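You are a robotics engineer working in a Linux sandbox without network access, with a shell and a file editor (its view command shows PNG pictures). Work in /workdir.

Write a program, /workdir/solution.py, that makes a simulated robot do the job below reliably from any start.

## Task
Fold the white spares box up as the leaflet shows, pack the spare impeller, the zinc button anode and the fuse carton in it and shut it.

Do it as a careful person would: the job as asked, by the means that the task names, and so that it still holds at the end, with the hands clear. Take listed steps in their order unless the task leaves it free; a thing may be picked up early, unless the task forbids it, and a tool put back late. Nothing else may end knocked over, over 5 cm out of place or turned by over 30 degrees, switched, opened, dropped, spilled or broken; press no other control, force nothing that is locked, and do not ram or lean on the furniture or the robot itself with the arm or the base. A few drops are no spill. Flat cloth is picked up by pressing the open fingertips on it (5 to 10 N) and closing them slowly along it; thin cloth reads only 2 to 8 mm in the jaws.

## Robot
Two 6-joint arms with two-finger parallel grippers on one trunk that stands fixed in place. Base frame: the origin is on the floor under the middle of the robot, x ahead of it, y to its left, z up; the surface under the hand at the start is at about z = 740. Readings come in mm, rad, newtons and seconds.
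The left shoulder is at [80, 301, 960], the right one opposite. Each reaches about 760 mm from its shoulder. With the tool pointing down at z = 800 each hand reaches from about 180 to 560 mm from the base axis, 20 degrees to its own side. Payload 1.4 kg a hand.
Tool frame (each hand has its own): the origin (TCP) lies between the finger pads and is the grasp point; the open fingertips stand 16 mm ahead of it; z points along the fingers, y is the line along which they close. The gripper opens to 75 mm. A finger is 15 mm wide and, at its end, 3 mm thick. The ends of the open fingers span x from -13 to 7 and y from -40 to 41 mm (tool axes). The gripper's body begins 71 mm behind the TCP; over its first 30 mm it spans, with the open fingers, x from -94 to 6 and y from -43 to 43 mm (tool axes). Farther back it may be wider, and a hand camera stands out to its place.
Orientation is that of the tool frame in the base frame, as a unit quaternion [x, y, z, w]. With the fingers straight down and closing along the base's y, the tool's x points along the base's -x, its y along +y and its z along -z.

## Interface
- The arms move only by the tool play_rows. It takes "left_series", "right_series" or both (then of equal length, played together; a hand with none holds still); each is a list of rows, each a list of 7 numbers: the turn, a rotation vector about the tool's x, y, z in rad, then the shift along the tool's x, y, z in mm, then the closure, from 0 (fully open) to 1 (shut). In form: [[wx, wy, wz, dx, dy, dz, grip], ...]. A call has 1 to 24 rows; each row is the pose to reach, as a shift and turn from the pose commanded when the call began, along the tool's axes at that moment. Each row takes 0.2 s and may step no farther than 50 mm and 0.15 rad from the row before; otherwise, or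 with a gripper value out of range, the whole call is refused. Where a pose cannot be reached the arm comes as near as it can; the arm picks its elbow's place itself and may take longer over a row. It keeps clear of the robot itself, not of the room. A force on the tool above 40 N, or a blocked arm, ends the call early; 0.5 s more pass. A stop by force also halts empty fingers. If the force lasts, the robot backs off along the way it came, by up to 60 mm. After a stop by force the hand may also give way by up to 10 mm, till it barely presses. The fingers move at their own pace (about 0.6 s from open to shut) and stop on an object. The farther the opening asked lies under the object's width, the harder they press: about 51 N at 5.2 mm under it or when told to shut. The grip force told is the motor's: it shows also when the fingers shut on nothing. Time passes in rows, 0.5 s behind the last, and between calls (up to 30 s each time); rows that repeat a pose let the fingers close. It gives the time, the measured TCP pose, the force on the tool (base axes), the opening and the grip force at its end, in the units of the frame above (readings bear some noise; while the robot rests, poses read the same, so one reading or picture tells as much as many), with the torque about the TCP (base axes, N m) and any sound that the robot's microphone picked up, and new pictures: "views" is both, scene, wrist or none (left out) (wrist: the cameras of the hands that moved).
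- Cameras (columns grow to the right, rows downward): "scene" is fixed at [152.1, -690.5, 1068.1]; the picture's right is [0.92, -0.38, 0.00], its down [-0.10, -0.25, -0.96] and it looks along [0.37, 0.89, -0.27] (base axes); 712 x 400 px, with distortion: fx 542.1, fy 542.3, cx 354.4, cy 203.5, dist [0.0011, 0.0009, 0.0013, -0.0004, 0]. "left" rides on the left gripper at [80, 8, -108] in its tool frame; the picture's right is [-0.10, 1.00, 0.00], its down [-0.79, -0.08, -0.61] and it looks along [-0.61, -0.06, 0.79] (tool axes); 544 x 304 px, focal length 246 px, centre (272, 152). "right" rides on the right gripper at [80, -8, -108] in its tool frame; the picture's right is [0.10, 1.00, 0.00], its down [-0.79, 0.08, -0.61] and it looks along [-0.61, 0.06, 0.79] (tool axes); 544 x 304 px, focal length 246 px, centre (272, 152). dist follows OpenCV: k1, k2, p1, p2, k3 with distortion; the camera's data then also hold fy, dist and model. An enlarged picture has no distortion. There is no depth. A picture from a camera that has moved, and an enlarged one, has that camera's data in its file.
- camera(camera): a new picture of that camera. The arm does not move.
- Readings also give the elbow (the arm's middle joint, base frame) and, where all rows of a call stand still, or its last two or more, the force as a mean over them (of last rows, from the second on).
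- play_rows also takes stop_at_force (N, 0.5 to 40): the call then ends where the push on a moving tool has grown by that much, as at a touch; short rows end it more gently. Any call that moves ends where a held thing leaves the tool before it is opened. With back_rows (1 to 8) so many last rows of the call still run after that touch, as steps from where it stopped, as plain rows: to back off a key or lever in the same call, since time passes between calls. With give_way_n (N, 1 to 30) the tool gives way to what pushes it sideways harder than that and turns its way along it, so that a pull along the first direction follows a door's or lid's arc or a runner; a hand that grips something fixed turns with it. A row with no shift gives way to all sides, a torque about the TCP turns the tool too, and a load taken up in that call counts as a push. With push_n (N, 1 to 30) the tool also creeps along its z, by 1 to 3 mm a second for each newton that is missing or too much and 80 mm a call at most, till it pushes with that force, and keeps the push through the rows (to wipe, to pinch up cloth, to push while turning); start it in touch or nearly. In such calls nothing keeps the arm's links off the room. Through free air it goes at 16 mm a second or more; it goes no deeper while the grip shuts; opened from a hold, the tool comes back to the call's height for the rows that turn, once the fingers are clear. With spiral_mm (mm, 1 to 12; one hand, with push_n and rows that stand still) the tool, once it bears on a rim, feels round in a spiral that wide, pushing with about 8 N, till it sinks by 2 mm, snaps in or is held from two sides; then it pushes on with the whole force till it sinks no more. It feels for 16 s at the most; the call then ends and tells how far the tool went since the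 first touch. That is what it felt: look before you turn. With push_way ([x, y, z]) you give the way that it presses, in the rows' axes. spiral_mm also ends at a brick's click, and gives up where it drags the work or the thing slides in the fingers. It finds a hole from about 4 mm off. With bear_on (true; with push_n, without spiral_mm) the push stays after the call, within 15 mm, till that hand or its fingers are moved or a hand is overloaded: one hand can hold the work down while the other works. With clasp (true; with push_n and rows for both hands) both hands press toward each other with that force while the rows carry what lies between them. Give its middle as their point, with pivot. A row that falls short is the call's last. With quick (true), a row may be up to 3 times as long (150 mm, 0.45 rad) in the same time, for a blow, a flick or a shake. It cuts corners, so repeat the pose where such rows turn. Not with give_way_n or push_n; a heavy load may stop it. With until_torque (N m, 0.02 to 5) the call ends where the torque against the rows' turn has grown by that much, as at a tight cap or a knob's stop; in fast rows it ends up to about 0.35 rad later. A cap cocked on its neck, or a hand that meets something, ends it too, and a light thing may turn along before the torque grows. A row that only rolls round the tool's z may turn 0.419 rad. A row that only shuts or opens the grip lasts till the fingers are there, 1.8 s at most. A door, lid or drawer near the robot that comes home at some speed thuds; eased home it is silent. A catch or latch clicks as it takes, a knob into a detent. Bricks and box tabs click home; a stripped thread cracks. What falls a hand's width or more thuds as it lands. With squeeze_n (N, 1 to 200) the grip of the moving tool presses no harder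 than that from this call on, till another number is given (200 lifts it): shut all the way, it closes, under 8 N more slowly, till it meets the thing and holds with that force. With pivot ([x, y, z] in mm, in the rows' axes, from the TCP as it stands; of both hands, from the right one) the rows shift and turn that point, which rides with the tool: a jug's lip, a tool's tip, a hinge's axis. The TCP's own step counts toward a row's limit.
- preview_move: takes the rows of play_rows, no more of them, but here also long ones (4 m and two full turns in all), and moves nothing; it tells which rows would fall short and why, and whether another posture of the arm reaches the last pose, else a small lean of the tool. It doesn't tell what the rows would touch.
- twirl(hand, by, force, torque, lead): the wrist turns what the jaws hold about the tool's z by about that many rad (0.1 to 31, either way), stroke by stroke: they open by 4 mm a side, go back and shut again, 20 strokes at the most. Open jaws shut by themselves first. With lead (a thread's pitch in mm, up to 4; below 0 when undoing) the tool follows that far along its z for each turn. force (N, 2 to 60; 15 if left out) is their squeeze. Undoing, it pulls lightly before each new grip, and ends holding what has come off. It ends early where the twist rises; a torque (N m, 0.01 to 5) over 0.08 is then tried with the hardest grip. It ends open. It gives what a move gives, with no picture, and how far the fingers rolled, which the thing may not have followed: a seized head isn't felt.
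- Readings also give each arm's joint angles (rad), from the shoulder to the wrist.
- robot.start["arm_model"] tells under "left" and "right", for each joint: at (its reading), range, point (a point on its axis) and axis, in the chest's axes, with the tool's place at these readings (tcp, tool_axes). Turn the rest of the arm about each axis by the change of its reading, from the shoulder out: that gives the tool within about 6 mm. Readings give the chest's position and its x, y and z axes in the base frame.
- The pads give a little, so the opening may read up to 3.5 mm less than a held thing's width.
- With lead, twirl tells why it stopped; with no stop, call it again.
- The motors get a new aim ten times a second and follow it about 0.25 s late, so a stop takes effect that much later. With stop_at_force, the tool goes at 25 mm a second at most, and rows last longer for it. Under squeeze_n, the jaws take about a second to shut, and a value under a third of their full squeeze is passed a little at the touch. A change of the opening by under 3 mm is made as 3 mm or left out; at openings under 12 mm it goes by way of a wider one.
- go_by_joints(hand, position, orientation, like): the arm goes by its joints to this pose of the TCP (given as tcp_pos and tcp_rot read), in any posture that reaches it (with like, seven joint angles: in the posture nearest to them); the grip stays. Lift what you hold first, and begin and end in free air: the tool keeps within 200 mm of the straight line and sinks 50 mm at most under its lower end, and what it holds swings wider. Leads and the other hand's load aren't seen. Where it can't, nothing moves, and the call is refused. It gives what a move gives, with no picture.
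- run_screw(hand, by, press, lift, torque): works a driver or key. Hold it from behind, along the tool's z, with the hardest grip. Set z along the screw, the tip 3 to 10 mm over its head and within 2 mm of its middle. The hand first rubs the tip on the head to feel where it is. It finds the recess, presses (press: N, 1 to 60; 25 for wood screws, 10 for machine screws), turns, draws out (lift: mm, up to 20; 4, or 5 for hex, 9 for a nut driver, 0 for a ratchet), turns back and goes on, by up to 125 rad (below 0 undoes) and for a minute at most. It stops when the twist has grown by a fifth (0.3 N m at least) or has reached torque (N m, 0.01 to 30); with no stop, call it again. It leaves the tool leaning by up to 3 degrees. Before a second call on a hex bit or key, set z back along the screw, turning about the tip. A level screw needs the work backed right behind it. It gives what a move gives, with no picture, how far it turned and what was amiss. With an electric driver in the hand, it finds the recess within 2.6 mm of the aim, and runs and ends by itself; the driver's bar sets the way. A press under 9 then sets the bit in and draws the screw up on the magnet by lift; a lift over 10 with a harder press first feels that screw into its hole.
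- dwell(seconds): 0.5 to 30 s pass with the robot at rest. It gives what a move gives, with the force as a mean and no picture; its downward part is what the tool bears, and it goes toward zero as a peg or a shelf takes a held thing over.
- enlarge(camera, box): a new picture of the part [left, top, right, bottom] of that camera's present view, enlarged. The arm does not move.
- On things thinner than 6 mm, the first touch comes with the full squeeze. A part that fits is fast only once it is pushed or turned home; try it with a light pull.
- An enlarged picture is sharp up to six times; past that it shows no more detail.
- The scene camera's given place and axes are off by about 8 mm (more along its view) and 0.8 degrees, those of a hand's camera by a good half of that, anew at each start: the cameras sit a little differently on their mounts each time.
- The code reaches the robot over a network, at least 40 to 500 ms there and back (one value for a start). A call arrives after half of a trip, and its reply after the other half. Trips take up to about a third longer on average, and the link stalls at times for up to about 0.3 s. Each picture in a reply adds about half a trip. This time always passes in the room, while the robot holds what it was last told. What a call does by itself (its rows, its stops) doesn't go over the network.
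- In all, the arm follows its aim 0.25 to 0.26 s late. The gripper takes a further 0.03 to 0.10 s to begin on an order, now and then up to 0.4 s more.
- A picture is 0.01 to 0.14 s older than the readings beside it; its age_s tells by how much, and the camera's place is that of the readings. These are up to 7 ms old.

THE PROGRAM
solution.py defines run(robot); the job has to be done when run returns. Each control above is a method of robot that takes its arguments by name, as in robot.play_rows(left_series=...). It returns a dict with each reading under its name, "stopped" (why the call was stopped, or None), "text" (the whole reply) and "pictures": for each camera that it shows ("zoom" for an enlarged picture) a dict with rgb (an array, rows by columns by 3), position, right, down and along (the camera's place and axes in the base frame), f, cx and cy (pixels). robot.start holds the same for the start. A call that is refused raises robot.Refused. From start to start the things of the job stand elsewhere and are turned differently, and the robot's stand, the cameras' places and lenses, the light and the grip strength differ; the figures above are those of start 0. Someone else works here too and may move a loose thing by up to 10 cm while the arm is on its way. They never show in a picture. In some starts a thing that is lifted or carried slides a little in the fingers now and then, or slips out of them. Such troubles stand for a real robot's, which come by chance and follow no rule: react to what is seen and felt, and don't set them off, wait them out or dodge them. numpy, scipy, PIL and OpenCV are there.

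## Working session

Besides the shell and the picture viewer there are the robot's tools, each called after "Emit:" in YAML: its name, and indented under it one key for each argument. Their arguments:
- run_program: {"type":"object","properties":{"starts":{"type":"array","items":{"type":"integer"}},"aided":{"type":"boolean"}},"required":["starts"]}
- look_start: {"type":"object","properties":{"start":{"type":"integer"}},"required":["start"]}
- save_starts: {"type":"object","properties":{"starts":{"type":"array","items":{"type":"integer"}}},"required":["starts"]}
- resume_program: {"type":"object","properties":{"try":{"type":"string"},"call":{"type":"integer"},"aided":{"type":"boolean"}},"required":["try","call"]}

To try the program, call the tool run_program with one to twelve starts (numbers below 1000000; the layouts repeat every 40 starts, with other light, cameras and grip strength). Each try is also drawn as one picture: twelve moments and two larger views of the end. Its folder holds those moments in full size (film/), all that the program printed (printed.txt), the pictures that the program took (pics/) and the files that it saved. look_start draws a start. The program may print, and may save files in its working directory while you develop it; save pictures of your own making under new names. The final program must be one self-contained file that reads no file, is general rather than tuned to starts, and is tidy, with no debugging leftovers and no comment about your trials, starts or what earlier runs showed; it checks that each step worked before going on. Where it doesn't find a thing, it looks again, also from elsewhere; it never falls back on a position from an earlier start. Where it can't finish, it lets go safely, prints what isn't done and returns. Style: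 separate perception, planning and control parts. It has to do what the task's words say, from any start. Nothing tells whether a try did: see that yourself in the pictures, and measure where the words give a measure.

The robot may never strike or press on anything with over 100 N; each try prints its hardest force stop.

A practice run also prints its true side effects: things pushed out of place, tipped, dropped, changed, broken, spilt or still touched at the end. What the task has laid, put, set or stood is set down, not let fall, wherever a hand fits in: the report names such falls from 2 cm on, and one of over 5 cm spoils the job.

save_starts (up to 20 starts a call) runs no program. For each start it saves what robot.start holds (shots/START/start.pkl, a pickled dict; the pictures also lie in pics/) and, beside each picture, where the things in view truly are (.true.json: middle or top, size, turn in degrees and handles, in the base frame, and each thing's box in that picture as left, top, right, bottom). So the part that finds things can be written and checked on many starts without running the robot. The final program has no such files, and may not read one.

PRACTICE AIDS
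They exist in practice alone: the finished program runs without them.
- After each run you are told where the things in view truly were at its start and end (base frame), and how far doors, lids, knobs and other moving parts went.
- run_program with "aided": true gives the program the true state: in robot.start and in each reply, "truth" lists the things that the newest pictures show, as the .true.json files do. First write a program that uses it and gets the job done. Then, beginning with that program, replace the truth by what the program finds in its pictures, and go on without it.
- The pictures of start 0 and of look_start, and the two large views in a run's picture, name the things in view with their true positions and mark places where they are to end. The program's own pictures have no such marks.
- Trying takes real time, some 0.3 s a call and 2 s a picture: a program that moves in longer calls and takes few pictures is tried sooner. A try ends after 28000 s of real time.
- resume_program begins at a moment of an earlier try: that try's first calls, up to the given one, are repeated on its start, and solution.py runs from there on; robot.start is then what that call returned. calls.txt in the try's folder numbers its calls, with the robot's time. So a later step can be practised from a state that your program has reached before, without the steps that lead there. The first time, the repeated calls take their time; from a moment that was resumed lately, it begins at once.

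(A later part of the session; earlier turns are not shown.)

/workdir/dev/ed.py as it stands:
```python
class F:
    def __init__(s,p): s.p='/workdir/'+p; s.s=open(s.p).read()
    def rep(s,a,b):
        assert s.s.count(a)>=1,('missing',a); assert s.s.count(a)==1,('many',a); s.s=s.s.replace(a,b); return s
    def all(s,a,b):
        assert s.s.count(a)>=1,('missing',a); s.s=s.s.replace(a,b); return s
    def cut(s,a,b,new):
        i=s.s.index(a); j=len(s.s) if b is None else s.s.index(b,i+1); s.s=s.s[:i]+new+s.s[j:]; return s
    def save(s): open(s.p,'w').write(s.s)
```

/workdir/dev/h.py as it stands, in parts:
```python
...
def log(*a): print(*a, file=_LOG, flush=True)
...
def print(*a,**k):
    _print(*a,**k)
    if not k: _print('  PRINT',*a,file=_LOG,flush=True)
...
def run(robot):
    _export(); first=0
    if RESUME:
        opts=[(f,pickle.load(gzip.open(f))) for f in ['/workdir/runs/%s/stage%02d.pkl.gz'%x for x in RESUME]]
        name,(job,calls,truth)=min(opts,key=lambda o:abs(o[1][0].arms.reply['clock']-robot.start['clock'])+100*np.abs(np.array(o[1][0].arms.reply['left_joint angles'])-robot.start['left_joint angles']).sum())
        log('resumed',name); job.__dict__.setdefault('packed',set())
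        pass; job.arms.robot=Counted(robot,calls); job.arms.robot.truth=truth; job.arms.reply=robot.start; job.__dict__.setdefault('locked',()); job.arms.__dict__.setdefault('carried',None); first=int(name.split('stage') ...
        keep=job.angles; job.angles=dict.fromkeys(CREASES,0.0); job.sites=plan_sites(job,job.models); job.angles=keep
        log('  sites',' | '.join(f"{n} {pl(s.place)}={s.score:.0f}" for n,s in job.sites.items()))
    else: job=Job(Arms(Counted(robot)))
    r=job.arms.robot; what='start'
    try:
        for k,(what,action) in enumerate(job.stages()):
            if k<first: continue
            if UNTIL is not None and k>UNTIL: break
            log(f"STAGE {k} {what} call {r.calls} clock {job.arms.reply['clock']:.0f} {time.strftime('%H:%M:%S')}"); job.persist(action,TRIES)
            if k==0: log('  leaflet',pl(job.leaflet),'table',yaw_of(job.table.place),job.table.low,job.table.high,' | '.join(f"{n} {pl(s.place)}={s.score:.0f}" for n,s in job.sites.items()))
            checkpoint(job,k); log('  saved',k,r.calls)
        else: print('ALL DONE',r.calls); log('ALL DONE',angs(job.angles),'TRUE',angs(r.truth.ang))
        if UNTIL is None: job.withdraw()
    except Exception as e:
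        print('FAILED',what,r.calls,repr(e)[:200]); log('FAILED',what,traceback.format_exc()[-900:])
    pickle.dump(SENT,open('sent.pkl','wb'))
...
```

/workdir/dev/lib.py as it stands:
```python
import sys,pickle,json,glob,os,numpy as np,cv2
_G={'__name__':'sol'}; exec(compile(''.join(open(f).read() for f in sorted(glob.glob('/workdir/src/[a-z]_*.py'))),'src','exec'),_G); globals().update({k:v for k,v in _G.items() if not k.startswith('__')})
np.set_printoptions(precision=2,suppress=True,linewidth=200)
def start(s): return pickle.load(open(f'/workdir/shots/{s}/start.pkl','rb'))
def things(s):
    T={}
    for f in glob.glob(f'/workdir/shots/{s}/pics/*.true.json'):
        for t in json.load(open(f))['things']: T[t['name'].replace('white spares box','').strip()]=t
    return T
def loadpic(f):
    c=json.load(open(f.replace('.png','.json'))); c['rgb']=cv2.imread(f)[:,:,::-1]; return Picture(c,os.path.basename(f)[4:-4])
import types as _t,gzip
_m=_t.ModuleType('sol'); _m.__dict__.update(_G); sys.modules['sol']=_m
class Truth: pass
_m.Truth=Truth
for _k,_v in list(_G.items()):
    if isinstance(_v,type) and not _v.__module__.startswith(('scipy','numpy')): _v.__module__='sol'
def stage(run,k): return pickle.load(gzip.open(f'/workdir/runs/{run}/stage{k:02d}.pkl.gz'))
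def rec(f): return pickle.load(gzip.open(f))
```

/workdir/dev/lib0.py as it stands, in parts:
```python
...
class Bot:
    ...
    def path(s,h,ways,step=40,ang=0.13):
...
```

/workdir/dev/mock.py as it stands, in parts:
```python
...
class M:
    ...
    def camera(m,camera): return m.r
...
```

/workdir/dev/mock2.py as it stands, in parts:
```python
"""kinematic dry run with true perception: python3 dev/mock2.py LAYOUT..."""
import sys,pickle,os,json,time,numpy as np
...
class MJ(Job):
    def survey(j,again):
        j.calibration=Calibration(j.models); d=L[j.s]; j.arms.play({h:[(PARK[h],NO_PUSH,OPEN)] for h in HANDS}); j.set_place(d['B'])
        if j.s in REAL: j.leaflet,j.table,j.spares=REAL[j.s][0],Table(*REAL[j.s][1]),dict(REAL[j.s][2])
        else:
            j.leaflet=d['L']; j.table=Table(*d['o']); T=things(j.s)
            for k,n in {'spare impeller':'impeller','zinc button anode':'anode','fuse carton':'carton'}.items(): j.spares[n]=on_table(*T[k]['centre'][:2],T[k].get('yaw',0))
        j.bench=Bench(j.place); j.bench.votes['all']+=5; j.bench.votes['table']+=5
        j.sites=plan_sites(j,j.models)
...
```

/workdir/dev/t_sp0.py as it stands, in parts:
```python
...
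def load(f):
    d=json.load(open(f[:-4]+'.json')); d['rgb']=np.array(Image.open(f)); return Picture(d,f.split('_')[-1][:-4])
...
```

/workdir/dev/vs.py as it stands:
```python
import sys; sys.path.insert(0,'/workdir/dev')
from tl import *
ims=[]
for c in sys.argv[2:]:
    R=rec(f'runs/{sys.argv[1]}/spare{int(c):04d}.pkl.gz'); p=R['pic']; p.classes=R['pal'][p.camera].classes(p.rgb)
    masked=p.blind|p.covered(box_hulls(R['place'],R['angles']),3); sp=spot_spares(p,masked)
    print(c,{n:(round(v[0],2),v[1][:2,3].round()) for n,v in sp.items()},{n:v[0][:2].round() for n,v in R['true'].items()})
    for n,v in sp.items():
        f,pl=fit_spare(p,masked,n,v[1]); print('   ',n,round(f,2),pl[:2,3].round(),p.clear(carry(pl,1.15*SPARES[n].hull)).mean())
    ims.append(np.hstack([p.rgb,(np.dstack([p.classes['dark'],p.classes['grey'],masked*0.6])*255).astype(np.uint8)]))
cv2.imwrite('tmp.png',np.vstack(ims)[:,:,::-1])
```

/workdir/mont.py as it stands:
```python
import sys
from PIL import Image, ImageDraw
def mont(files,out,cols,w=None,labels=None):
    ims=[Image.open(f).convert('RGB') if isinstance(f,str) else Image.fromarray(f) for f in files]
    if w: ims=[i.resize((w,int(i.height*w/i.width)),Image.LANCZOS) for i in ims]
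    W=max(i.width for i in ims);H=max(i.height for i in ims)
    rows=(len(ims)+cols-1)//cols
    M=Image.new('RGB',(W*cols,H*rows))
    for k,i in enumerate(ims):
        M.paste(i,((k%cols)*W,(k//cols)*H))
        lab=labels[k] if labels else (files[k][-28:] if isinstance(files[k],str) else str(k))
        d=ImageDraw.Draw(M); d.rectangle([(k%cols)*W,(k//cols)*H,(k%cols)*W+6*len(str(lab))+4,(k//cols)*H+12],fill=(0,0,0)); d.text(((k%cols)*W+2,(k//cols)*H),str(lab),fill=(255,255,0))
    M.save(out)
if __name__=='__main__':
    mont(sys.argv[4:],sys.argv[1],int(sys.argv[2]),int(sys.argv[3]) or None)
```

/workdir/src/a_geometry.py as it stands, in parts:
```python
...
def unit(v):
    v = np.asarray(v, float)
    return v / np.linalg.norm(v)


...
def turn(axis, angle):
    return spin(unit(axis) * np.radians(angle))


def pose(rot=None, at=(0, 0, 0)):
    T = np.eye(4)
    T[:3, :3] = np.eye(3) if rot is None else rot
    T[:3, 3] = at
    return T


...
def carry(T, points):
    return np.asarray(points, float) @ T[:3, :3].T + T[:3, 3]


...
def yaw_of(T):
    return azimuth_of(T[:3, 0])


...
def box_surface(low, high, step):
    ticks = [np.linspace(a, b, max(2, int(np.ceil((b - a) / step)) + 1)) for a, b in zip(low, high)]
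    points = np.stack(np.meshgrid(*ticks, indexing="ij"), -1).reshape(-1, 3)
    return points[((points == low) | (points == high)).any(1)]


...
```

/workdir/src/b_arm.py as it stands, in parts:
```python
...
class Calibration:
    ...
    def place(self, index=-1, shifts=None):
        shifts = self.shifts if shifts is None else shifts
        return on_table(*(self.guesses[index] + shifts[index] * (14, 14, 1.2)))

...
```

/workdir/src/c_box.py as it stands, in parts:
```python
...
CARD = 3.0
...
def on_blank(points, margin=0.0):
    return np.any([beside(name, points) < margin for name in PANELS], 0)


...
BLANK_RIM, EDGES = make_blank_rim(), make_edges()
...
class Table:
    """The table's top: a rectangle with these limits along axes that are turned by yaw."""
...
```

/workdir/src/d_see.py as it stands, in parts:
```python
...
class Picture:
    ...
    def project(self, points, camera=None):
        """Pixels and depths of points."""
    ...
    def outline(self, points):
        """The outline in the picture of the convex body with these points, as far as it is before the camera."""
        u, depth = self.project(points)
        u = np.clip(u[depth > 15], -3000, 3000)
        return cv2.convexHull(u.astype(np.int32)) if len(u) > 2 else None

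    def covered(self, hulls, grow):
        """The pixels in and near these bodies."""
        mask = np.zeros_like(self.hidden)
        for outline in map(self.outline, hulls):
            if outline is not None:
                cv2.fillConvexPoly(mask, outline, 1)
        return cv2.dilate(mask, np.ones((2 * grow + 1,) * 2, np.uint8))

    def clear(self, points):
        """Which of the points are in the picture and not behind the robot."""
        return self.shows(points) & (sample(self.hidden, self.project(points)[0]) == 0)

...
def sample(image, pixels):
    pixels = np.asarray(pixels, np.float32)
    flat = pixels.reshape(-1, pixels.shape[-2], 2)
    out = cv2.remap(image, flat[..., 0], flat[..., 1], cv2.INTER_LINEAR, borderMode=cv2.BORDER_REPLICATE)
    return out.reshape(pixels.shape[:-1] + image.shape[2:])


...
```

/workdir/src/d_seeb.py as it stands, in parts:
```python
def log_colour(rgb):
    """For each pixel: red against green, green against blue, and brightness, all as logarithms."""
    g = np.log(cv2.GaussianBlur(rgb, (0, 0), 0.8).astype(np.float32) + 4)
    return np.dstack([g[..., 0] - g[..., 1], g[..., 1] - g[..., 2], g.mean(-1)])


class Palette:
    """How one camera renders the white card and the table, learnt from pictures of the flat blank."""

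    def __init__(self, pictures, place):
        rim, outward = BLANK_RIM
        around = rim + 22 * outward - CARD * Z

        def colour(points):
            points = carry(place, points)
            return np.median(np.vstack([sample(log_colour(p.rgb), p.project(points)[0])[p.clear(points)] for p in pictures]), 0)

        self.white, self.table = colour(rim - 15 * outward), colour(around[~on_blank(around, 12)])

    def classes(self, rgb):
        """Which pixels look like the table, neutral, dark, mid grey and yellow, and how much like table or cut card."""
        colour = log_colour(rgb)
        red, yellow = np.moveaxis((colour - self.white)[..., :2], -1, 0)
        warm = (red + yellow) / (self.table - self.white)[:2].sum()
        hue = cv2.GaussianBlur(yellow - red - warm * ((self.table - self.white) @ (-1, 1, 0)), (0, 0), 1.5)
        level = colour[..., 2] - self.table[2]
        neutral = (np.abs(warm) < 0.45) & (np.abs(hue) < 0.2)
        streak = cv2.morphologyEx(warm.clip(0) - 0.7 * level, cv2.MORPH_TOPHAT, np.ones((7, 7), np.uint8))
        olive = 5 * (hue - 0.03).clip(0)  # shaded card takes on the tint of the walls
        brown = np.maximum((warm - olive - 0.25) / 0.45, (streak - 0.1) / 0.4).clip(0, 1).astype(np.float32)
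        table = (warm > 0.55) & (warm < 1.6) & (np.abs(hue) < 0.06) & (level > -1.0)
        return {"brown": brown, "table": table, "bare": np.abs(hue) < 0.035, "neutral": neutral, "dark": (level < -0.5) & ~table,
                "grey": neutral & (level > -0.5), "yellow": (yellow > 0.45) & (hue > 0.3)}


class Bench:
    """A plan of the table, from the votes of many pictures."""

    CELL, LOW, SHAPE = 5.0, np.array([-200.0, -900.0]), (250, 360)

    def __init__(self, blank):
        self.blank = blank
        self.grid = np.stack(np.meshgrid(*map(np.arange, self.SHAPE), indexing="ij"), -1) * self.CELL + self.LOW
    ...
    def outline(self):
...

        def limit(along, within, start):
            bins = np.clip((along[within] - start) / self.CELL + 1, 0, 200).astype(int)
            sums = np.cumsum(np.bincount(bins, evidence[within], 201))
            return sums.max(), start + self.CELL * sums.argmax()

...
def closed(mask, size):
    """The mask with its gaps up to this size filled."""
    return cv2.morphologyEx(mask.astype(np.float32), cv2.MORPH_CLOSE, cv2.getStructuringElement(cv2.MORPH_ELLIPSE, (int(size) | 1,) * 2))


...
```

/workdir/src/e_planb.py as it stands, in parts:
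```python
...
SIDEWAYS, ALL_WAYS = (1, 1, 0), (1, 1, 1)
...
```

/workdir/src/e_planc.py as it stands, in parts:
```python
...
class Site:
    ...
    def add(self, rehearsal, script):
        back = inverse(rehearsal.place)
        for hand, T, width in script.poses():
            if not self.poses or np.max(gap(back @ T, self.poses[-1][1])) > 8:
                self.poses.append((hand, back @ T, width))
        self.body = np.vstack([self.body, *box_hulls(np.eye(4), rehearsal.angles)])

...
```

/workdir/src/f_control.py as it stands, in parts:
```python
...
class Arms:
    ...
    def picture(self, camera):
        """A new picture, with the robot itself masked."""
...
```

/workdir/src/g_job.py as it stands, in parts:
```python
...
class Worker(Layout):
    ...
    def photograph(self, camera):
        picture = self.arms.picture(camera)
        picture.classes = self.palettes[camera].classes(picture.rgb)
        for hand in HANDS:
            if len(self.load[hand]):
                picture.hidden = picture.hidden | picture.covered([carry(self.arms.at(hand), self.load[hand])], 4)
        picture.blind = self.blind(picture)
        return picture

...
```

View /workdir/tmp.png

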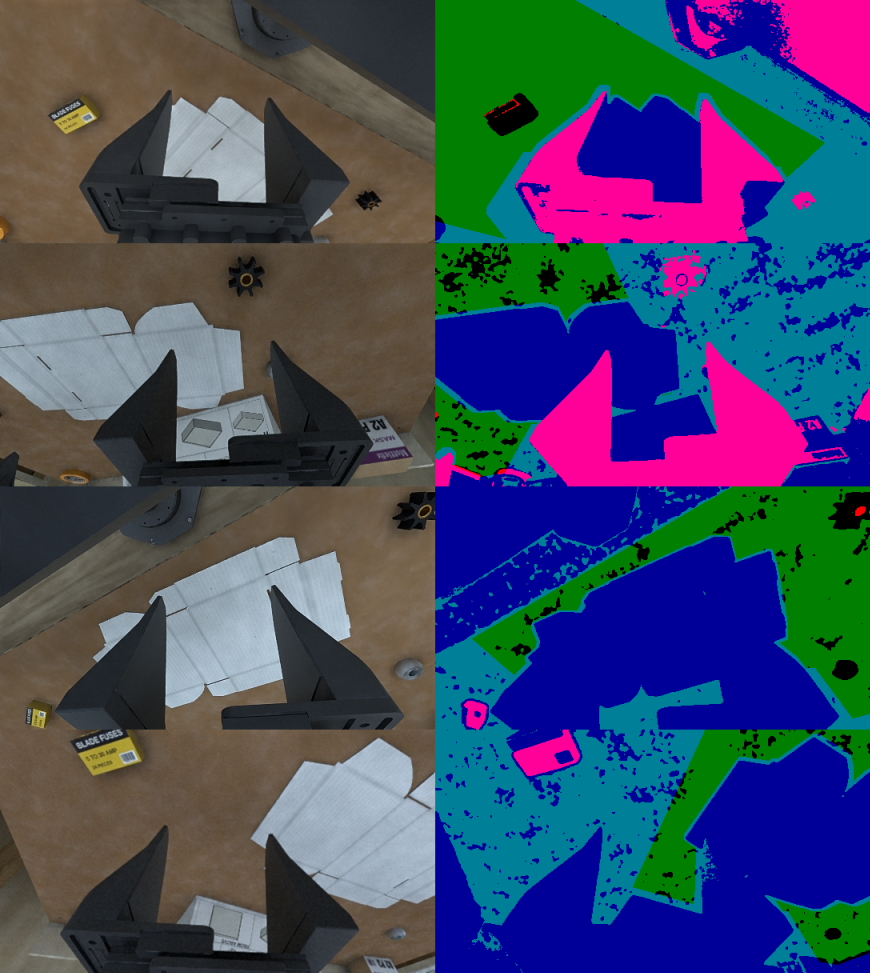

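```bash
cd /workdir; grep -h "^  leaflet" runs/0{66,77,86,90}_*/log.txt /dev/null -H | sed 's/runs.//; s/.log.txt.  leaflet//' | awk '{printf "%s %s yaw %.0f %s %s | ", $1, $2, $4, $5, $6; if (NR%2==0) print ""}' | sed 's/_start/:/g' | cut -c1-200; grep -n "^class Table" -A22 src/*.py | cut -d- -f3- | cut -c1-170; sed -n 95,100p src/d_seeb.py
```

```text
066:43 (735,125,-6.0) yaw 0 [ 228. | 066:48 (680,30,-6.0) yaw 0 [ 229.6 | 
066:49 (610,155,12.0) yaw 0 [ 154.1 | 066:54 (530,265,10.0) yaw 0 [ 152.4 | 
066:55 (580,-60,6.0) yaw 0 [ 160. | 066:61 (800,250,-10.0) yaw 0 [ 331.7 | 
066:68 (515,-45,-4.0) yaw 0 [ 158.3 | 077:120 (550,165,4.0) yaw 0 [ 180.3 | 
077:122 (630,225,-4.0) yaw 0 [ 228.7 | 077:124 (605,-20,-8.0) yaw 0 [ 165.6 | 
077:125 (705,125,12.0) yaw 0 [ 213.4 | 077:126 (585,-80,-20.0) yaw 0 [ 151.7 | 
077:130 (645,10,-6.0) yaw 0 [ 168.1 | 077:131 (605,130,14.0) yaw 0 [ 172. | 
077:132 (625,0,0.0) yaw 0 [ 228.2 | 077:133 (730,55,0.0) yaw 0 [ 328.5 | 
077:138 (630,100,4.0) yaw 0 [ 163.9 | 077:139 (600,-30,-14.0) yaw 0 [ 170.4 | 
077:140 (620,165,-18.0) yaw 0 [ 171.2 | 086:143 (765,-45,6.0) yaw 0 [ 272.7 | 
086:144 (755,75,10.0) yaw 0 [ 284.5 | 086:145 (735,150,8.0) yaw 0 [ 226.5 | 
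086:146 (685,110,2.0) yaw 0 [ 271.1 | 086:147 (615,140,8.0) yaw 0 [ 176.6 | 
086:150 (640,-30,-4.0) yaw 0 [ 230.7 | 086:151 (645,155,16.0) yaw 0 [ 176.5 | 
086:152 (645,-10,12.0) yaw 0 [ 176.5 | 086:153 (705,40,-8.0) yaw 0 [ 227.9 | 
086:155 (610,-45,-10.0) yaw 0 [ 221.8 | 086:157 (720,-110,6.0) yaw 0 [ 282.7 | 
090:161 (630,10,-16.0) yaw 0 [ 172.4 | 090:163 (740,130,-6.0) yaw 0 [ 230.7 | 
090:172 (630,0,0.0) yaw 0 [ 222.8 | 090:178 (630,95,4.0) yaw 0 [ 165.4 | 
090:180 (620,155,-16.0) yaw 0 [ 173.9 | 090:183 (770,-45,6.0) yaw 0 [ 273.6 | 
090:194 (750,-10,20.0) yaw 0 [ 288.3 | 090:198 (700,30,-12.0) yaw 0 [ 227.2 | 
090:199 (675,90,-8.0) yaw 2 [ 222.2 | 
src/c_box.py:144:class Table:
    """The table's top: a rectangle with these limits along axes that are turned by yaw."""

    DEPTH = 640.0

    def __init__(self, yaw, near, right, left):
        self.place, self.low, self.high = on_table(0, 0, yaw), np.array([near, right]), np.array([near + self.DEPTH, left])
        self.hull = carry(self.place, box_surface((*self.low, -1), (*self.high, 0), 40))

    def inset(self, points):
        return -box_distance(carry(inverse(self.place), points)[..., :2], self.low, self.high)


def drum(foot, top, height):
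    return np.array([(r * cosd(a), r * sind(a), z) for r, z in ((foot, 0), (top, height)) for a in range(0, 360, 15)])


# hull: standing on the origin; width: what the jaws read on it; slot: its place (u, v) in the box.
Spare = collections.namedtuple("Spare", "hull colour radius width squeeze slot")
SPARES = {"impeller": Spare(drum(24, 24, 22), "dark", 26, 49, 20, (-38, 27)),
          "anode": Spare(drum(23, 19, 20) + 2 * Z, "grey", 24, 47, 40, (38, 27)),
          "carton": Spare(box_surface((-37.5, -22.5, 0), (37.5, 22.5, 20), 80), "yellow", 44, 45, 14, (0, -31))}
            within = (x > 20 - near) & (x < 400 - near)
            found.append((score - 3 * abs(yaw), yaw, -near, -limit(-y, within, 250 - y0)[1], limit(y, within, 250 + y0)[1]))
        return Table(*max(found)[1:])


def closed(mask, size):
```

```bash
cd /workdir; cat > /tmp/v.py <<'E'
import sys; sys.path.insert(0,'/workdir/dev')
from lib import *
def hue_of(pal,rgb):
    colour = log_colour(rgb); red, yellow = np.moveaxis((colour - pal.white)[..., :2], -1, 0)
    warm = (red + yellow) / (pal.table - pal.white)[:2].sum()
    return warm,cv2.GaussianBlur(yellow - red - warm * ((pal.table - pal.white) @ (-1, 1, 0)), (0, 0), 1.5)
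out=[]
for run,cs in (('090_start182',(64,68)),('090_start193',(55,71))):
    for c in cs:
        R=rec(f'runs/{run}/spare{c:04d}.pkl.gz'); p=R['pic']; w,h=hue_of(R['pal'][p.camera],p.rgb)
        out.append(np.hstack([p.rgb[:,:,::-1],cv2.applyColorMap(np.clip(128+h*128/0.15,0,255).astype(np.uint8),cv2.COLORMAP_JET)]))
cv2.imwrite('tmp.png',cv2.resize(np.vstack([np.hstack(out[:2]),np.hstack(out[2:])]),None,fx=.6,fy=.6,interpolation=cv2.INTER_AREA))
E
python3 /tmp/v.py
```

```text
(no output)
```

```bash
cd /workdir; python3 - <<'E'
import re,glob
out=[]
for f in sorted(glob.glob('runs/0[6-9]*/log.txt')):
    for l in open(f):
        if l.startswith('  leaflet'):
            m=re.findall(r'\[([^\]]*)\]',l); a=list(map(float,m[0].split())); b=list(map(float,m[1].split()))
            s=int(f.split('start')[1].split('/')[0]); out.append((s%40,round(a[1]),round(b[1])))
print(' | '.join(f"{s}: {a},{b} w{b-a}" for s,a,b in sorted(out)))
E
```

```text
0: -501,804 w1305 | 0: -501,804 w1305 | 1: -603,697 w1300 | 1: -600,705 w1305 | 2: -546,754 w1300 | 3: -560,740 w1300 | 3: -558,742 w1300 | 3: -555,735 w1290 | 3: -555,745 w1300 | 4: -603,697 w1300 | 5: -607,698 w1305 | 6: -904,651 w1555 | 7: -619,691 w1310 | 8: -695,605 w1300 | 8: -691,609 w1300 | 9: -552,743 w1295 | 9: -551,749 w1300 | 10: -695,600 w1295 | 11: -601,699 w1300 | 12: -697,598 w1295 | 12: -697,603 w1300 | 13: -606,699 w1305 | 14: -496,804 w1300 | 14: -492,803 w1295 | 15: -595,705 w1300 | 16: -503,787 w1290 | 17: -652,653 w1305 | 18: -605,700 w1305 | 18: -604,696 w1300 | 19: -640,655 w1295 | 20: -503,797 w1300 | 20: -500,800 w1300 | 21: -547,748 w1295 | 21: -546,754 w1300 | 21: -544,746 w1290 | 22: -691,604 w1295 | 23: -704,600 w1304 | 23: -703,597 w1300 | 24: -509,796 w1305 | 25: -558,747 w1305 | 26: -549,751 w1300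 | 27: -553,747 w1300 | 28: -696,609 w1305 | 28: -696,609 w1305 | 29: -632,663 w1295 | 30: -602,703 w1305 | 31: -550,745 w1295 | 32: -701,609 w1310 | 33: -552,748 w1300 | 34: -600,700 w1300 | 35: -650,645 w1295 | 36: -650,644 w1294 | 37: -703,597 w1300 | 38: -560,740 w1300 | 39: -712,588 w1300
```

View /workdir/tmp.png

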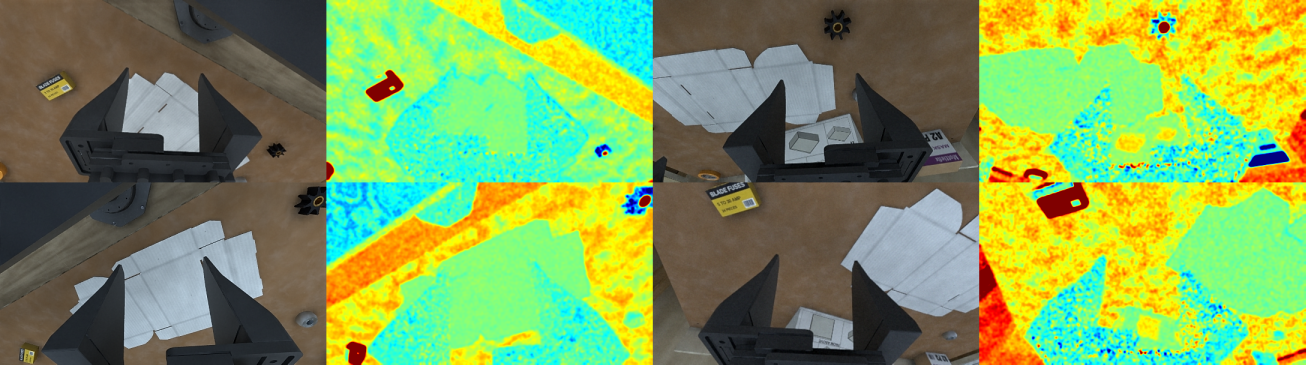

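```bash
cd /workdir; cat > /tmp/v.py <<'E'
import sys; sys.path.insert(0,'/workdir/dev')
from lib import *
def hue_of(pal,rgb):
    colour = log_colour(rgb); red, yellow = np.moveaxis((colour - pal.white)[..., :2], -1, 0)
    warm = (red + yellow) / (pal.table - pal.white)[:2].sum()
    return warm,cv2.GaussianBlur(yellow - red - warm * ((pal.table - pal.white) @ (-1, 1, 0)), (0, 0), 1.5),colour[...,2]
for run in sorted(glob.glob('runs/090_*'))+sorted(glob.glob('runs/086_*'))[:6]:
    res={'left':[],'right':[]}
    for f in sorted(glob.glob(run+'/spare*.gz'))[:16]:
        R=rec(f); p=R['pic']; pal=R['pal'][p.camera]; w,h,l=hue_of(pal,p.rgb)
        near=p.covered([carry(R['place'],box_surface((-130,-450,-1),(200,450,0),40))],0)>0
        m=(p.hidden==0)&(w>0.55)&(w<1.6)&(np.abs(h)<0.12)&near
        if m.sum()>4000: res[p.camera].append((np.median(h[m]),np.median(w[m]),np.median(l[m])-pal.table[2]))
    print(run[-3:],*[f"{c[0]} {(R['pal'][c].table-R['pal'][c].white)[:2]} hue "+' '.join(f"{100*x[0]:.0f}" for x in v[:7])+' warm %.2f'%np.median([x[1] for x in v] or [0]) for c,v in res.items()])
E
python3 /tmp/v.py
```

```text
161 l [0.27 0.31] hue -0 -0 -0 -0 warm 1.00 r [0.27 0.3 ] hue 1 1 1 1 0 warm 1.02
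163 l [0.26 0.3 ] hue 0 0 0 0 0 -0 warm 1.00 r [0.27 0.31] hue -0 -0 0 warm 0.99
172 l [0.24 0.25] hue -0 3 -0 1 -0 0 -0 warm 1.01 r [0.23 0.25] hue -1 -1 -0 warm 1.05
178 l [0.24 0.25] hue -0 -0 -0 0 0 warm 0.99 r [0.25 0.25] hue -0 -0 -0 -0 -0 warm 0.99
180 l [0.24 0.25] hue 0 1 0 -0 0 -0 0 warm 1.00 r [0.24 0.25] hue -0 0 -0 -0 0 -0 warm 1.02
182 l [0.23 0.23] hue 4 4 4 4 4 4 warm 1.22 r [0.26 0.29] hue 1 0 1 0 1 1 0 warm 1.05
183 l [0.24 0.24] hue -0 -0 0 0 0 0 warm 1.01 r [0.24 0.24] hue 0 0 0 0 warm 1.02
189 l [0.23 0.22] hue 1 1 1 warm 1.05 r [0.23 0.22] hue 0 0 0 0 0 0 0 warm 1.03
193 l [0.23 0.23] hue 4 4 4 4 4 3 4 warm 1.22 r [0.24 0.23] hue 4 4 3 4 4 4 warm 1.18
194 l [0.23 0.23] hue 0 0 0 1 0 1 warm 1.04 r [0.23 0.23] hue -1 0 0 0 0 0 warm 1.04
198 l [0.24 0.23] hue 1 0 1 1 1 0 warm 1.03 r [0.24 0.24] hue 0 0 0 0 0 warm 1.03
199 l [0.26 0.3 ] hue -0 1 1 2 warm 1.03 r [0.26 0.3 ] hue 1 1 1 warm 1.04
143 l [0.24 0.25] hue 0 -1 0 0 warm 1.02 r [0.24 0.25] hue 0 warm 1.06
144 l [0.24 0.25] hue -0 -0 0 warm 1.02 r [0.24 0.24] hue 0 -0 0 1 1 warm 1.00
145 l [0.25 0.25] hue 1 1 0 0 0 0 warm 1.02 r [0.25 0.25] hue 0 0 0 0 0 warm 1.04
146 l [0.24 0.25] hue 0 0 0 warm 1.01 r [0.25 0.26] hue 1 1 -0 -0 0 warm 0.99
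147 l [0.24 0.23] hue -0 1 -0 0 0 0 warm 0.97 r [0.23 0.22] hue -0 -0 0 0 1 warm 1.03
150 l [0.24 0.25] hue 0 0 0 0 0 -0 0 warm 1.00 r [0.25 0.25] hue -0 0 0 warm 1.00
```

```bash
cd /workdir; cat > /tmp/v.py <<'E'
import sys; sys.path.insert(0,'/workdir/dev')
from lib import *
for run in ['090_start193','090_start182','090_start172','090_start161','090_start180']:
    fs=sorted(glob.glob(f'runs/{run}/spare*.gz')); R=rec(fs[0]); out=[]
    P=sorted(glob.glob(f'runs/{run}/pics/*.png'))
    for f in P[::1 if len(P)<50 else 2]:
        cam=f.split('_')[-1][:-4]
        if cam not in('left','right'): continue
        pal=R['pal'][cam]; c=log_colour(cv2.imread(f)[:,:,::-1].copy())-pal.white; s=c[...,0]+c[...,1]
        m=(s>0.3)&(s<0.8)&(np.abs(c[...,1]-c[...,0])<0.12); w=(np.abs(s)<0.15)&(c[...,2]>-0.35)
        out.append(f"{cam[0]}{100*np.median((c[...,1]-c[...,0])[m]):.0f}")
    print(run,' '.join(out))
E
python3 /tmp/v.py 2>/dev/null; ls runs/090_start193/pics | head -3; python3 mont.py tmp.png 3 420 $(ls runs/090_start193/pics/*_right.png | sed -n '5p;6p;7p;8p;9p;10p')
```

```text
090_start193 l-0 r-0 l-0 l-1 l-0 l-0 l-0 l-0 l1 l-0 l-0 l-0 l-0 r-1 r0 r-1 r-1 r0 r-1 r6 r4 r4 r3 r4 l3 l4 r3 l3 l4 r3 l5 r3 l3 r4 l4 r4 l5 r4 l4 l5 l6
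090_start182 l0 r0 l1 l-0 l-0 l-0 l-0 l-0 l6 l5 l4 l4 l4 r4 r3 r5 r4 r4 r4 r6 r5 r4 r4 r4 r4 l4 r4 l5 l4 r4 r4 l4 r4 l4 l4 r5 r4 r4 r5 r5
090_start172 l1 l1 l1 l1 l4 l1 l2 r1 r2 r1 r2 r1 r1 l2 l2 r1 l1 l1 l1 l1 l1 l1 r1 r2 r2 r1 l0 l1 l0 l1 r1 r2 l1 l0 r0 r0 r1 r1 r1 r0 l2 l1 l1 l1 r1 r1 r1
090_start161 l3 l3 l3 l3 l5 l3 l4 r3 r5 r5 r4 r3 r4 l3 r4 l3 l4 l4 l3 r3 r4 r4 r3 l3 l4 l4 l3 r3 r3 l3 r4 r3 r4 r5 r4 l4 l3 l3 l4 r4 r4 r3 r4 l3
090_start180 l1 l0 l1 l1 l2 l1 l1 r0 r2 r0 r1 r1 r1 l1 r0 l0 l1 l1 l0 l1 r0 r0 r1 l0 l0 l0 l0 l0 r0 l1 r0 r0 r0 r1 r1 l1 l0 l1 l1 l1 l1 r1 r0 r1 l0
000_left.json
000_left.png
000_right.json
```

View /workdir/tmp.png

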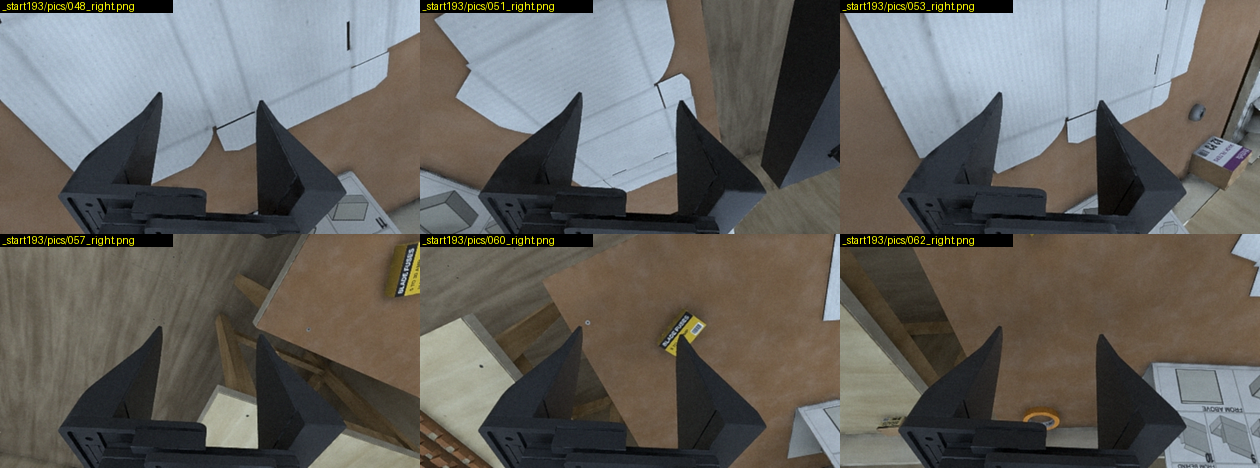

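```bash
cd /workdir; cat > /tmp/v.py <<'E'
import sys; sys.path.insert(0,'/workdir/dev')
from lib import *
REAL=pickle.load(open('real.pkl','rb'))
if 29 in REAL: print(REAL[29][1],{k:v[:2,3] for k,v in REAL[29][2].items()})
ims=[]
for f in sorted(glob.glob('runs/090_start189/spare*.gz'))[:10]:
    R=rec(f); p=R['pic']; c=p.pose[:3,3]; t=c+p.pose[:3,2]*(740-c[2])/p.pose[2,2]
    print(f[-11:-7],p.camera,'cam',c.round(),'target',t.round(),{k:v[0][:2].round() for k,v in R['true'].items()} if 'carton' in R['true'] else '')
    if p.camera=='right': im=p.rgb.copy(); im[p.blind>0]=(0.6*im[p.blind>0]+(0,0,60)).astype(np.uint8); ims.append(cv2.resize(im,None,fx=.6,fy=.6))
ims+=[ims[0]*0]*(8-len(ims)); cv2.imwrite('tmp.png',np.vstack([np.hstack(ims[:4]),np.hstack(ims[4:8])])[:,:,::-1])
E
python3 /tmp/v.py; grep -h "carton" runs/0{66,67,68,69,7*}_start{69,29,109,149}/log.txt 2>/dev/null | head -5 | cut -c1-150; grep TEXT runs/090_start189/log.txt | cut -c1-130
```

```text
  PRINT FAILED look over the table 79 Trouble('the carton is not to be found')
sol.Trouble: the carton is not to be found
  spares 106 r carton(236,-837,24.0) err[ 177.7 -376. ]
  spares 108 r carton(246,-836,12.0) err[ 187.2 -374.5]
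   TEXT 78 right OOR: row 4 (row 4: meets the robot's body; short by 24.0 mm and 0.122 rad)
   TEXT 164 right OOR: row 3 (row 3: meets the robot's body; short by 3.0 mm and 0.017 rad)
   TEXT 165 right OOR: row 1 (row 1: meets the robot's body; short by 12.0 mm and 0.07 rad)
   TEXT 167 right OOR: row 5 (row 5: meets the robot's body; short by 8.0 mm and 0.0 rad)
   TEXT 168 right OOR: row 1 (row 1: meets the robot's body; short by 16.0 mm and 0.0 rad)
   TEXT 250 right OOR: row 4 (row 4: meets the robot's body; short by 24.0 mm and 0.122 rad)
   TEXT 335 right OOR: row 4 (row 4: meets the robot's body; short by 26.0 mm and 0.122 rad)Traceback (most recent call last):
  File "/tmp/v.py", line 3, in <module>
    REAL=pickle.load(open('real.pkl','rb'))
                     ~~~~^^^^^^^^^^^^^^^^^
FileNotFoundError: [Errno 2] No such file or directory: 'real.pkl'
```

```bash
cd /workdir; sed -i '/REAL/d' /tmp/v.py; python3 /tmp/v.py
```

```text
0058 right cam [ 185. -680.  966.] target [ 271. -871.  740.] {'impeller': array([302.,  36.]), 'anode': array([564., -14.]), 'carton': array([  56., -462.])}
0060 right cam [ 206. -257. 1061.] target [ 356. -171.  740.] {'impeller': array([302.,  36.]), 'anode': array([564., -14.]), 'carton': array([  56., -462.])}
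0062 right cam [ 132. -229. 1078.] target [ 160. -154.  740.] {'impeller': array([302.,  36.]), 'anode': array([564., -14.]), 'carton': array([  56., -462.])}
0064 right cam [ 193. -376. 1060.] target [ 358. -421.  740.] {'impeller': array([302.,  36.]), 'anode': array([564., -14.]), 'carton': array([  56., -462.])}
0066 right cam [ 294. -259. 1021.] target [ 544. -177.  740.] {'impeller': array([302.,  36.]), 'anode': array([564., -14.]), 'carton': array([  56., -462.])}
0068 left cam [ 237.   97. 1068.] target [324. -52. 740.] {'impeller': array([302.,  36.]), 'anode': array([564., -14.]), 'carton': array([  56., -462.])}
0070 right cam [ 101. -392. 1077.] target [ 159. -443.  740.] {'impeller': array([302.,  36.]), 'anode': array([564., -14.]), 'carton': array([  56., -462.])}
0072 right cam [ 283. -370. 1022.] target [ 543. -413.  740.] {'impeller': array([302.,  36.]), 'anode': array([564., -14.]), 'carton': array([  56., -462.])}
0074 left cam [ 118.  115. 1068.] target [135. -57. 740.] {'impeller': array([302.,  36.]), 'anode': array([564., -14.]), 'carton': array([  56., -462.])}
0076 left cam [ 321.  128. 1028.] target [524. -49. 740.] {'impeller': array([302.,  36.]), 'anode': array([564., -14.]), 'carton': array([  56., -462.])}
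```

View /workdir/tmp.png

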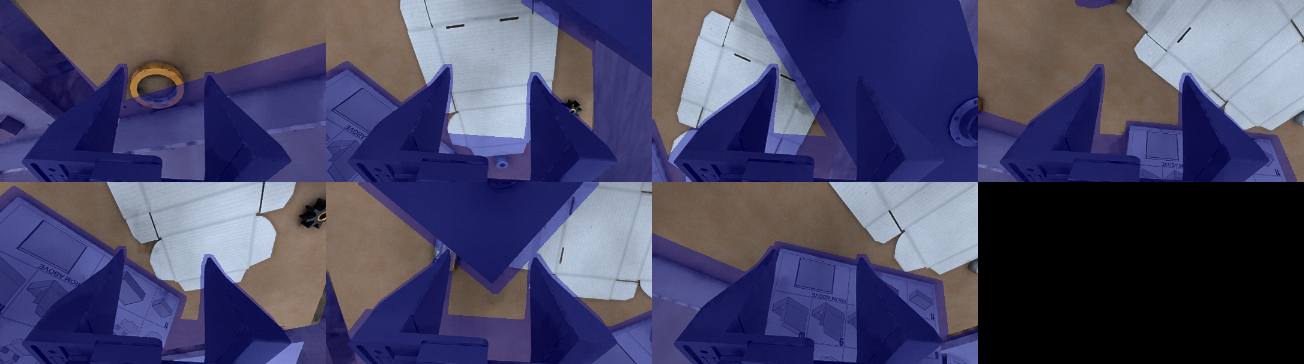

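```bash
cd /workdir; cat > /tmp/e.py <<'E'
import sys; sys.path.insert(0,'dev')
from ed import F
F('src/d_seeb.py').cut('class Palette:','        level = colour[..., 2]','''class Palette:
    """How one camera renders the white card and the table, learnt from pictures of the flat blank."""

    def __init__(self, pictures, place):
        rim, outward = BLANK_RIM
        around = rim + 22 * outward - CARD * Z

        def colour(points):
            points = carry(place, points)
            return np.median(np.vstack([sample(log_colour(p.rgb), p.project(points)[0])[p.clear(points)] for p in pictures]), 0)

        self.white, self.table = colour(rim - 15 * outward), colour(around[~on_blank(around, 12)])
        patch = place[:3, 3] + [(x, y, 0) for x in range(-450, 451, 12) for y in range(-450, 451, 12) if np.hypot(x, y) < 450]
        self.patch = patch[(patch - place[:3, 3]) @ unit(place[:3, 3] * SIDEWAYS) > -60]  # where the table is sure to be

    def tints(self, colour):
        """How warm a colour is, from 0 for the card to 1 for the table, and how far it is off the line between the two."""
        red, yellow = np.moveaxis((colour - self.white)[..., :2], -1, 0)
        warm = (red + yellow) / (self.table - self.white)[:2].sum()
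        return warm, yellow - red - warm * ((self.table - self.white) @ (-1, 1, 0))

    def follow_light(self, picture, colour):
        """Take the table's tint afresh from a picture that shows enough of it."""
        samples = sample(colour, picture.project(self.patch)[0])[picture.clear(self.patch)]
        warm, hue = self.tints(samples)
        samples = samples[(np.abs(warm - 1.05) < 0.45) & (np.abs(hue) < 0.1)]
        if len(samples) > 100:
            self.table = np.r_[np.median(samples, 0)[:2], self.table[2]]

    def classes(self, picture):
        """Which pixels look like the table, neutral, dark, mid grey and yellow, and how much like table or cut card."""
        colour = log_colour(picture.rgb)
        self.follow_light(picture, colour)
        warm, hue = self.tints(colour)
        hue, yellow = cv2.GaussianBlur(hue, (0, 0), 1.5), (colour - self.white)[..., 1]
''').cut('''        def limit(along''','''def closed(''','''        def totals(along, within, start):
            """The running total of the evidence, cell by cell along an axis."""
            bins = np.clip((along[within] - start) / self.CELL + 1, 0, 400).astype(int)
            return np.cumsum(np.bincount(bins, evidence[within], 401))

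        found, cells = [], int(Table.WIDTH / self.CELL)
        for yaw in range(-60, 61, 2):
            x, y = np.moveaxis(self.grid @ turn(Z, yaw)[:2, :2], -1, 0)
            x0, y0 = self.blank[:2, 3] @ turn(Z, yaw)[:2, :2]
            inward = totals(-x, away < 480, 60 - x0)
            near = x0 - 60 - self.CELL * inward.argmax()
            across = totals(y, (x > near + 20) & (x < near + 400), y0 - 1000)
            found.append((inward.max() - 3 * abs(yaw), yaw, near, y0 - 1000 + self.CELL * (across[cells:] - across[:-cells]).argmax()))
        return Table(*max(found)[1:])


''').save()
F('src/c_box.py').rep('DEPTH = 640.0','DEPTH, WIDTH = 640.0, 1300.0').rep('def __init__(self, yaw, near, right, left):','def __init__(self, yaw, near, right):').rep('np.array([near + self.DEPTH, left])','np.array([near + self.DEPTH, right + self.WIDTH])').save()
F('src/g_job.py').all('.classes(picture.rgb)','.classes(picture)').save()
F('dev/mock2.py').rep("Table(*d['o'])","Table(*d['o'][:3])").save()
E
python3 /tmp/e.py; grep -n "SIDEWAYS =" src/*; grep -rn "classes(" dev/*.py | cut -d: -f1 | uniq | tr '\n' ' '; sed -i 's/\.classes(p\.rgb)/.classes(p)/' dev/tl.py dev/vs.py dev/vl.py; grep -n "def sample" -A6 src/*.py | cut -c1-200; grep -n "def clear" -A5 src/*.py | cut -c1-200; cat dev/tl.py | head -30
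```

```text
dev/bm3.py dev/bm4.py dev/lay.py dev/t_sp0.py dev/t_sp1.py dev/tl.py dev/vs.py src/d_see.py:66:def sample(image, pixels):
src/d_see.py-67-    pixels = np.asarray(pixels, np.float32)
src/d_see.py-68-    flat = pixels.reshape(-1, pixels.shape[-2], 2)
src/d_see.py-69-    out = cv2.remap(image, flat[..., 0], flat[..., 1], cv2.INTER_LINEAR, borderMode=cv2.BORDER_REPLICATE)
src/d_see.py-70-    return out.reshape(pixels.shape[:-1] + image.shape[2:])
src/d_see.py-71-
src/d_see.py-72-
src/d_see.py:55:    def clear(self, points):
src/d_see.py-56-        """Which of the points are in the picture and not behind the robot."""
src/d_see.py-57-        return self.shows(points) & (sample(self.hidden, self.project(points)[0]) == 0)
src/d_see.py-58-
src/d_see.py-59-    def on_level(self, pixels, z):
src/d_see.py-60-        """The points at height z that these pixels show."""
--
src/e_plan.py:135:    def clearances(self, hand, T, width, panels, other=None):
src/e_plan.py-136-        """How far an arm keeps from each obstacle, beyond the margin that it needs."""
src/e_plan.py-137-        points = carry(T, np.vstack([*hand_points(width), self.load[hand]]))
src/e_plan.py-138-        centres, radii = arm_balls(hand, T)
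src/e_plan.py-139-        shoulder = np.r_[np.linalg.norm(points - arm_base(hand), axis=1) - SHOULDER, np.full(len(radii), np.inf)]
src/e_plan.py-140-        points, radii = np.vstack([points, centres]), np.r_[np.zeros(len(points)), radii]
--
src/g_job.py:264:    def clear_the_way(self):
src/g_job.py-265-        """Set aside the spares that lie where the card will slide or the hands will work."""
src/g_job.py-266-        path = [carry(blend(self.place, self.sites["tray"].place, s), BLANK_RIM[0][::2]) for s in np.linspace(0, 1.05, 12)]
src/g_job.py-267-        taken = np.vstack(path + [site.footprint() for site in self.sites.values()])
src/g_job.py-268-        for _ in range(8):
src/g_job.py-269-            blocking = [name for name, at in self.spares.items()
import sys,time; sys.path.insert(0,'/workdir/dev')
from vl import *
def short(k): return k.replace(' ear','E').replace('front','f').replace('back','b').replace('side','s').replace('wing','w').replace('inner','in')
def prep(R):
    for p in R['pics']: p.classes=R['pal'][p.camera].classes(p)
    return R['pics']
if __name__=='__main__':
  a=[x for x in sys.argv[1:] if x[0]!='-']; ims=[]
  for f in ([f'runs/{a[0]}/look{int(c):04d}.pkl.gz' for c in a[1:]] or sorted(glob.glob(f'runs/{a[0]}/look*.gz'))):
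    R=rec(f); pics=prep(R); t=time.time(); ang,bef=dict(R['angles']),dict(R['before'])
    if '-t' in sys.argv:   # true creases for what was not worked
        for k in CREASES:
            if ang[k]==bef[k]: ang[k]=bef[k]=R['ang'][k]
    fit=locate_box(pics,R['place'],ang,bef); S=fit.shape; D=inverse(R['B'])@S.place; w=[k for k in CREASES if ang[k]!=bef[k]]
    print(f[-11:-7],len(pics),f"mis {fit.misfit():.2f} err({D[0,3]:.1f},{D[1,3]:.1f},{yaw_of(D):.1f}) {time.time()-t:.1f}s",*[f"{short(k)}:{S.angles[k]:.0f}/{R['ang'][k]:.0f}"+(f"[{min(fit.evidence({k:S.angles[k]+d}) for d in(-15,15)):.0f}]" if k in w else '') for k in CREASES if k in w or abs(S.angles[k]-R['ang'][k])>3])
    if '-v' in sys.argv:
        for p,b in zip(pics,fit.behind):
            im=p.rgb.copy(); draw(p,S.place,S.angles,(255,0,0),im,1); e=S.expected(p,b); ims.append(np.hstack([im,(np.dstack([e,p.classes['brown'],p.hidden*0.6+0.3*p.blind])*255).clip(0,255).astype(np.uint8)]))
  if ims: cv2.imwrite('tmp.png',np.vstack(ims)[:,:,::-1])
```

```bash
cd /workdir; grep -n "SIDEWAYS" src/*.py | head -2 | cut -c1-160; cat >> dev/lib.py <<'E'
def fixpal(pals,place):
    for pal in pals.values():
        if not hasattr(pal,'patch'):
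            patch = place[:3, 3] + [(x, y, 0) for x in range(-450, 451, 12) for y in range(-450, 451, 12) if np.hypot(x, y) < 450]
            pal.patch = patch[(patch - place[:3, 3]) @ unit(place[:3, 3] * SIDEWAYS) > -60]
_rec=rec
def rec(f):
    R=_rec(f); fixpal(R['pal'],R['place']); return R
E
python3 - <<'E'
import sys; sys.path.insert(0,'dev')
from ed import F
F('dev/h.py').rep("        keep=job.angles;","""        for pal in job.palettes.values():
            if not hasattr(pal,'patch'): pal.patch=job.place[:3,3]+[(x,y,0) for x in range(-60,451,12) for y in range(-400,401,12)]
        keep=job.angles;""").save()
E
cat > /tmp/v.py <<'E'
import sys; sys.path.insert(0,'/workdir/dev')
from lib import *
for run in ['090_start182','090_start193','090_start189']:
    Rs=[rec(f) for f in sorted(glob.glob(f'runs/{run}/spare*.gz'))[:17]]; pal=Rs[0]['pal']; b=Bench(Rs[0]['place']); tt=[]
    for R in Rs:
        p=R['pic']; p.classes=pal[p.camera].classes(p); b.add(p); tt.append(f"{p.camera[0]}{100*np.diff((pal[p.camera].table-pal[p.camera].white)[:2])[0]:.0f}")
    t=b.outline(); print(run,' '.join(tt),yaw_of(t.place),t.low,t.high)
for run in sorted(glob.glob('runs/090_*'))+sorted(glob.glob('runs/086_*')):
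    if os.path.exists(run+'/stage00.pkl.gz'):
        j=stage(run[5:],0)[0]; t=j.bench.outline(); print(run[-3:],(t.low-j.table.low).round(),end=' ')
E
python3 /tmp/v.py
```

```text
src/d_seeb.py:21:        self.patch = patch[(patch - place[:3, 3]) @ unit(place[:3, 3] * SIDEWAYS) > -60]  # where the table is sure to be
src/e_planb.py:7:SIDEWAYS, ALL_WAYS = (1, 1, 0), (1, 1, 1)
090_start182 r4 l4 r4 l4 l4 r4 r4 l4 r4 l4 l4 r5 r4 r4 r4 r4 0.0 [ 229.9  -696.09] [869.9  603.91]
090_start193 l3 l3 r3 l3 l3 r3 l3 r3 l3 r3 l3 r3 l4 r3 l3 l3 l4 0.0 [ 228.79 -552.13] [868.79 747.87]
090_start189 r-1 r-0 r-1 r-1 r-1 l-0 r-1 r-1 l-0 l-1 r-1 r-0 r-1 r-1 r-1 l-1 r-1 -44.0 [ 125.6  -567.01] [765.6  732.99]
161 [0. 0.] 163 [0. 0.] 172 [0. 0.] 178 [0. 0.] 180 [0. 0.] 183 [0. 0.] 194 [0. 0.] 198 [0. 0.] 199 [0. 0.] 143 [ 0. -0.] 144 [0. 5.] 145 [0. 0.] 146 [0. 0.] 147 [0. 0.] 150 [0. 5.] 151 [0. 0.] 152 [0. 5.] 153 [0. 0.] 155 [0. 0.] 157 [ 0. -0.] 
```

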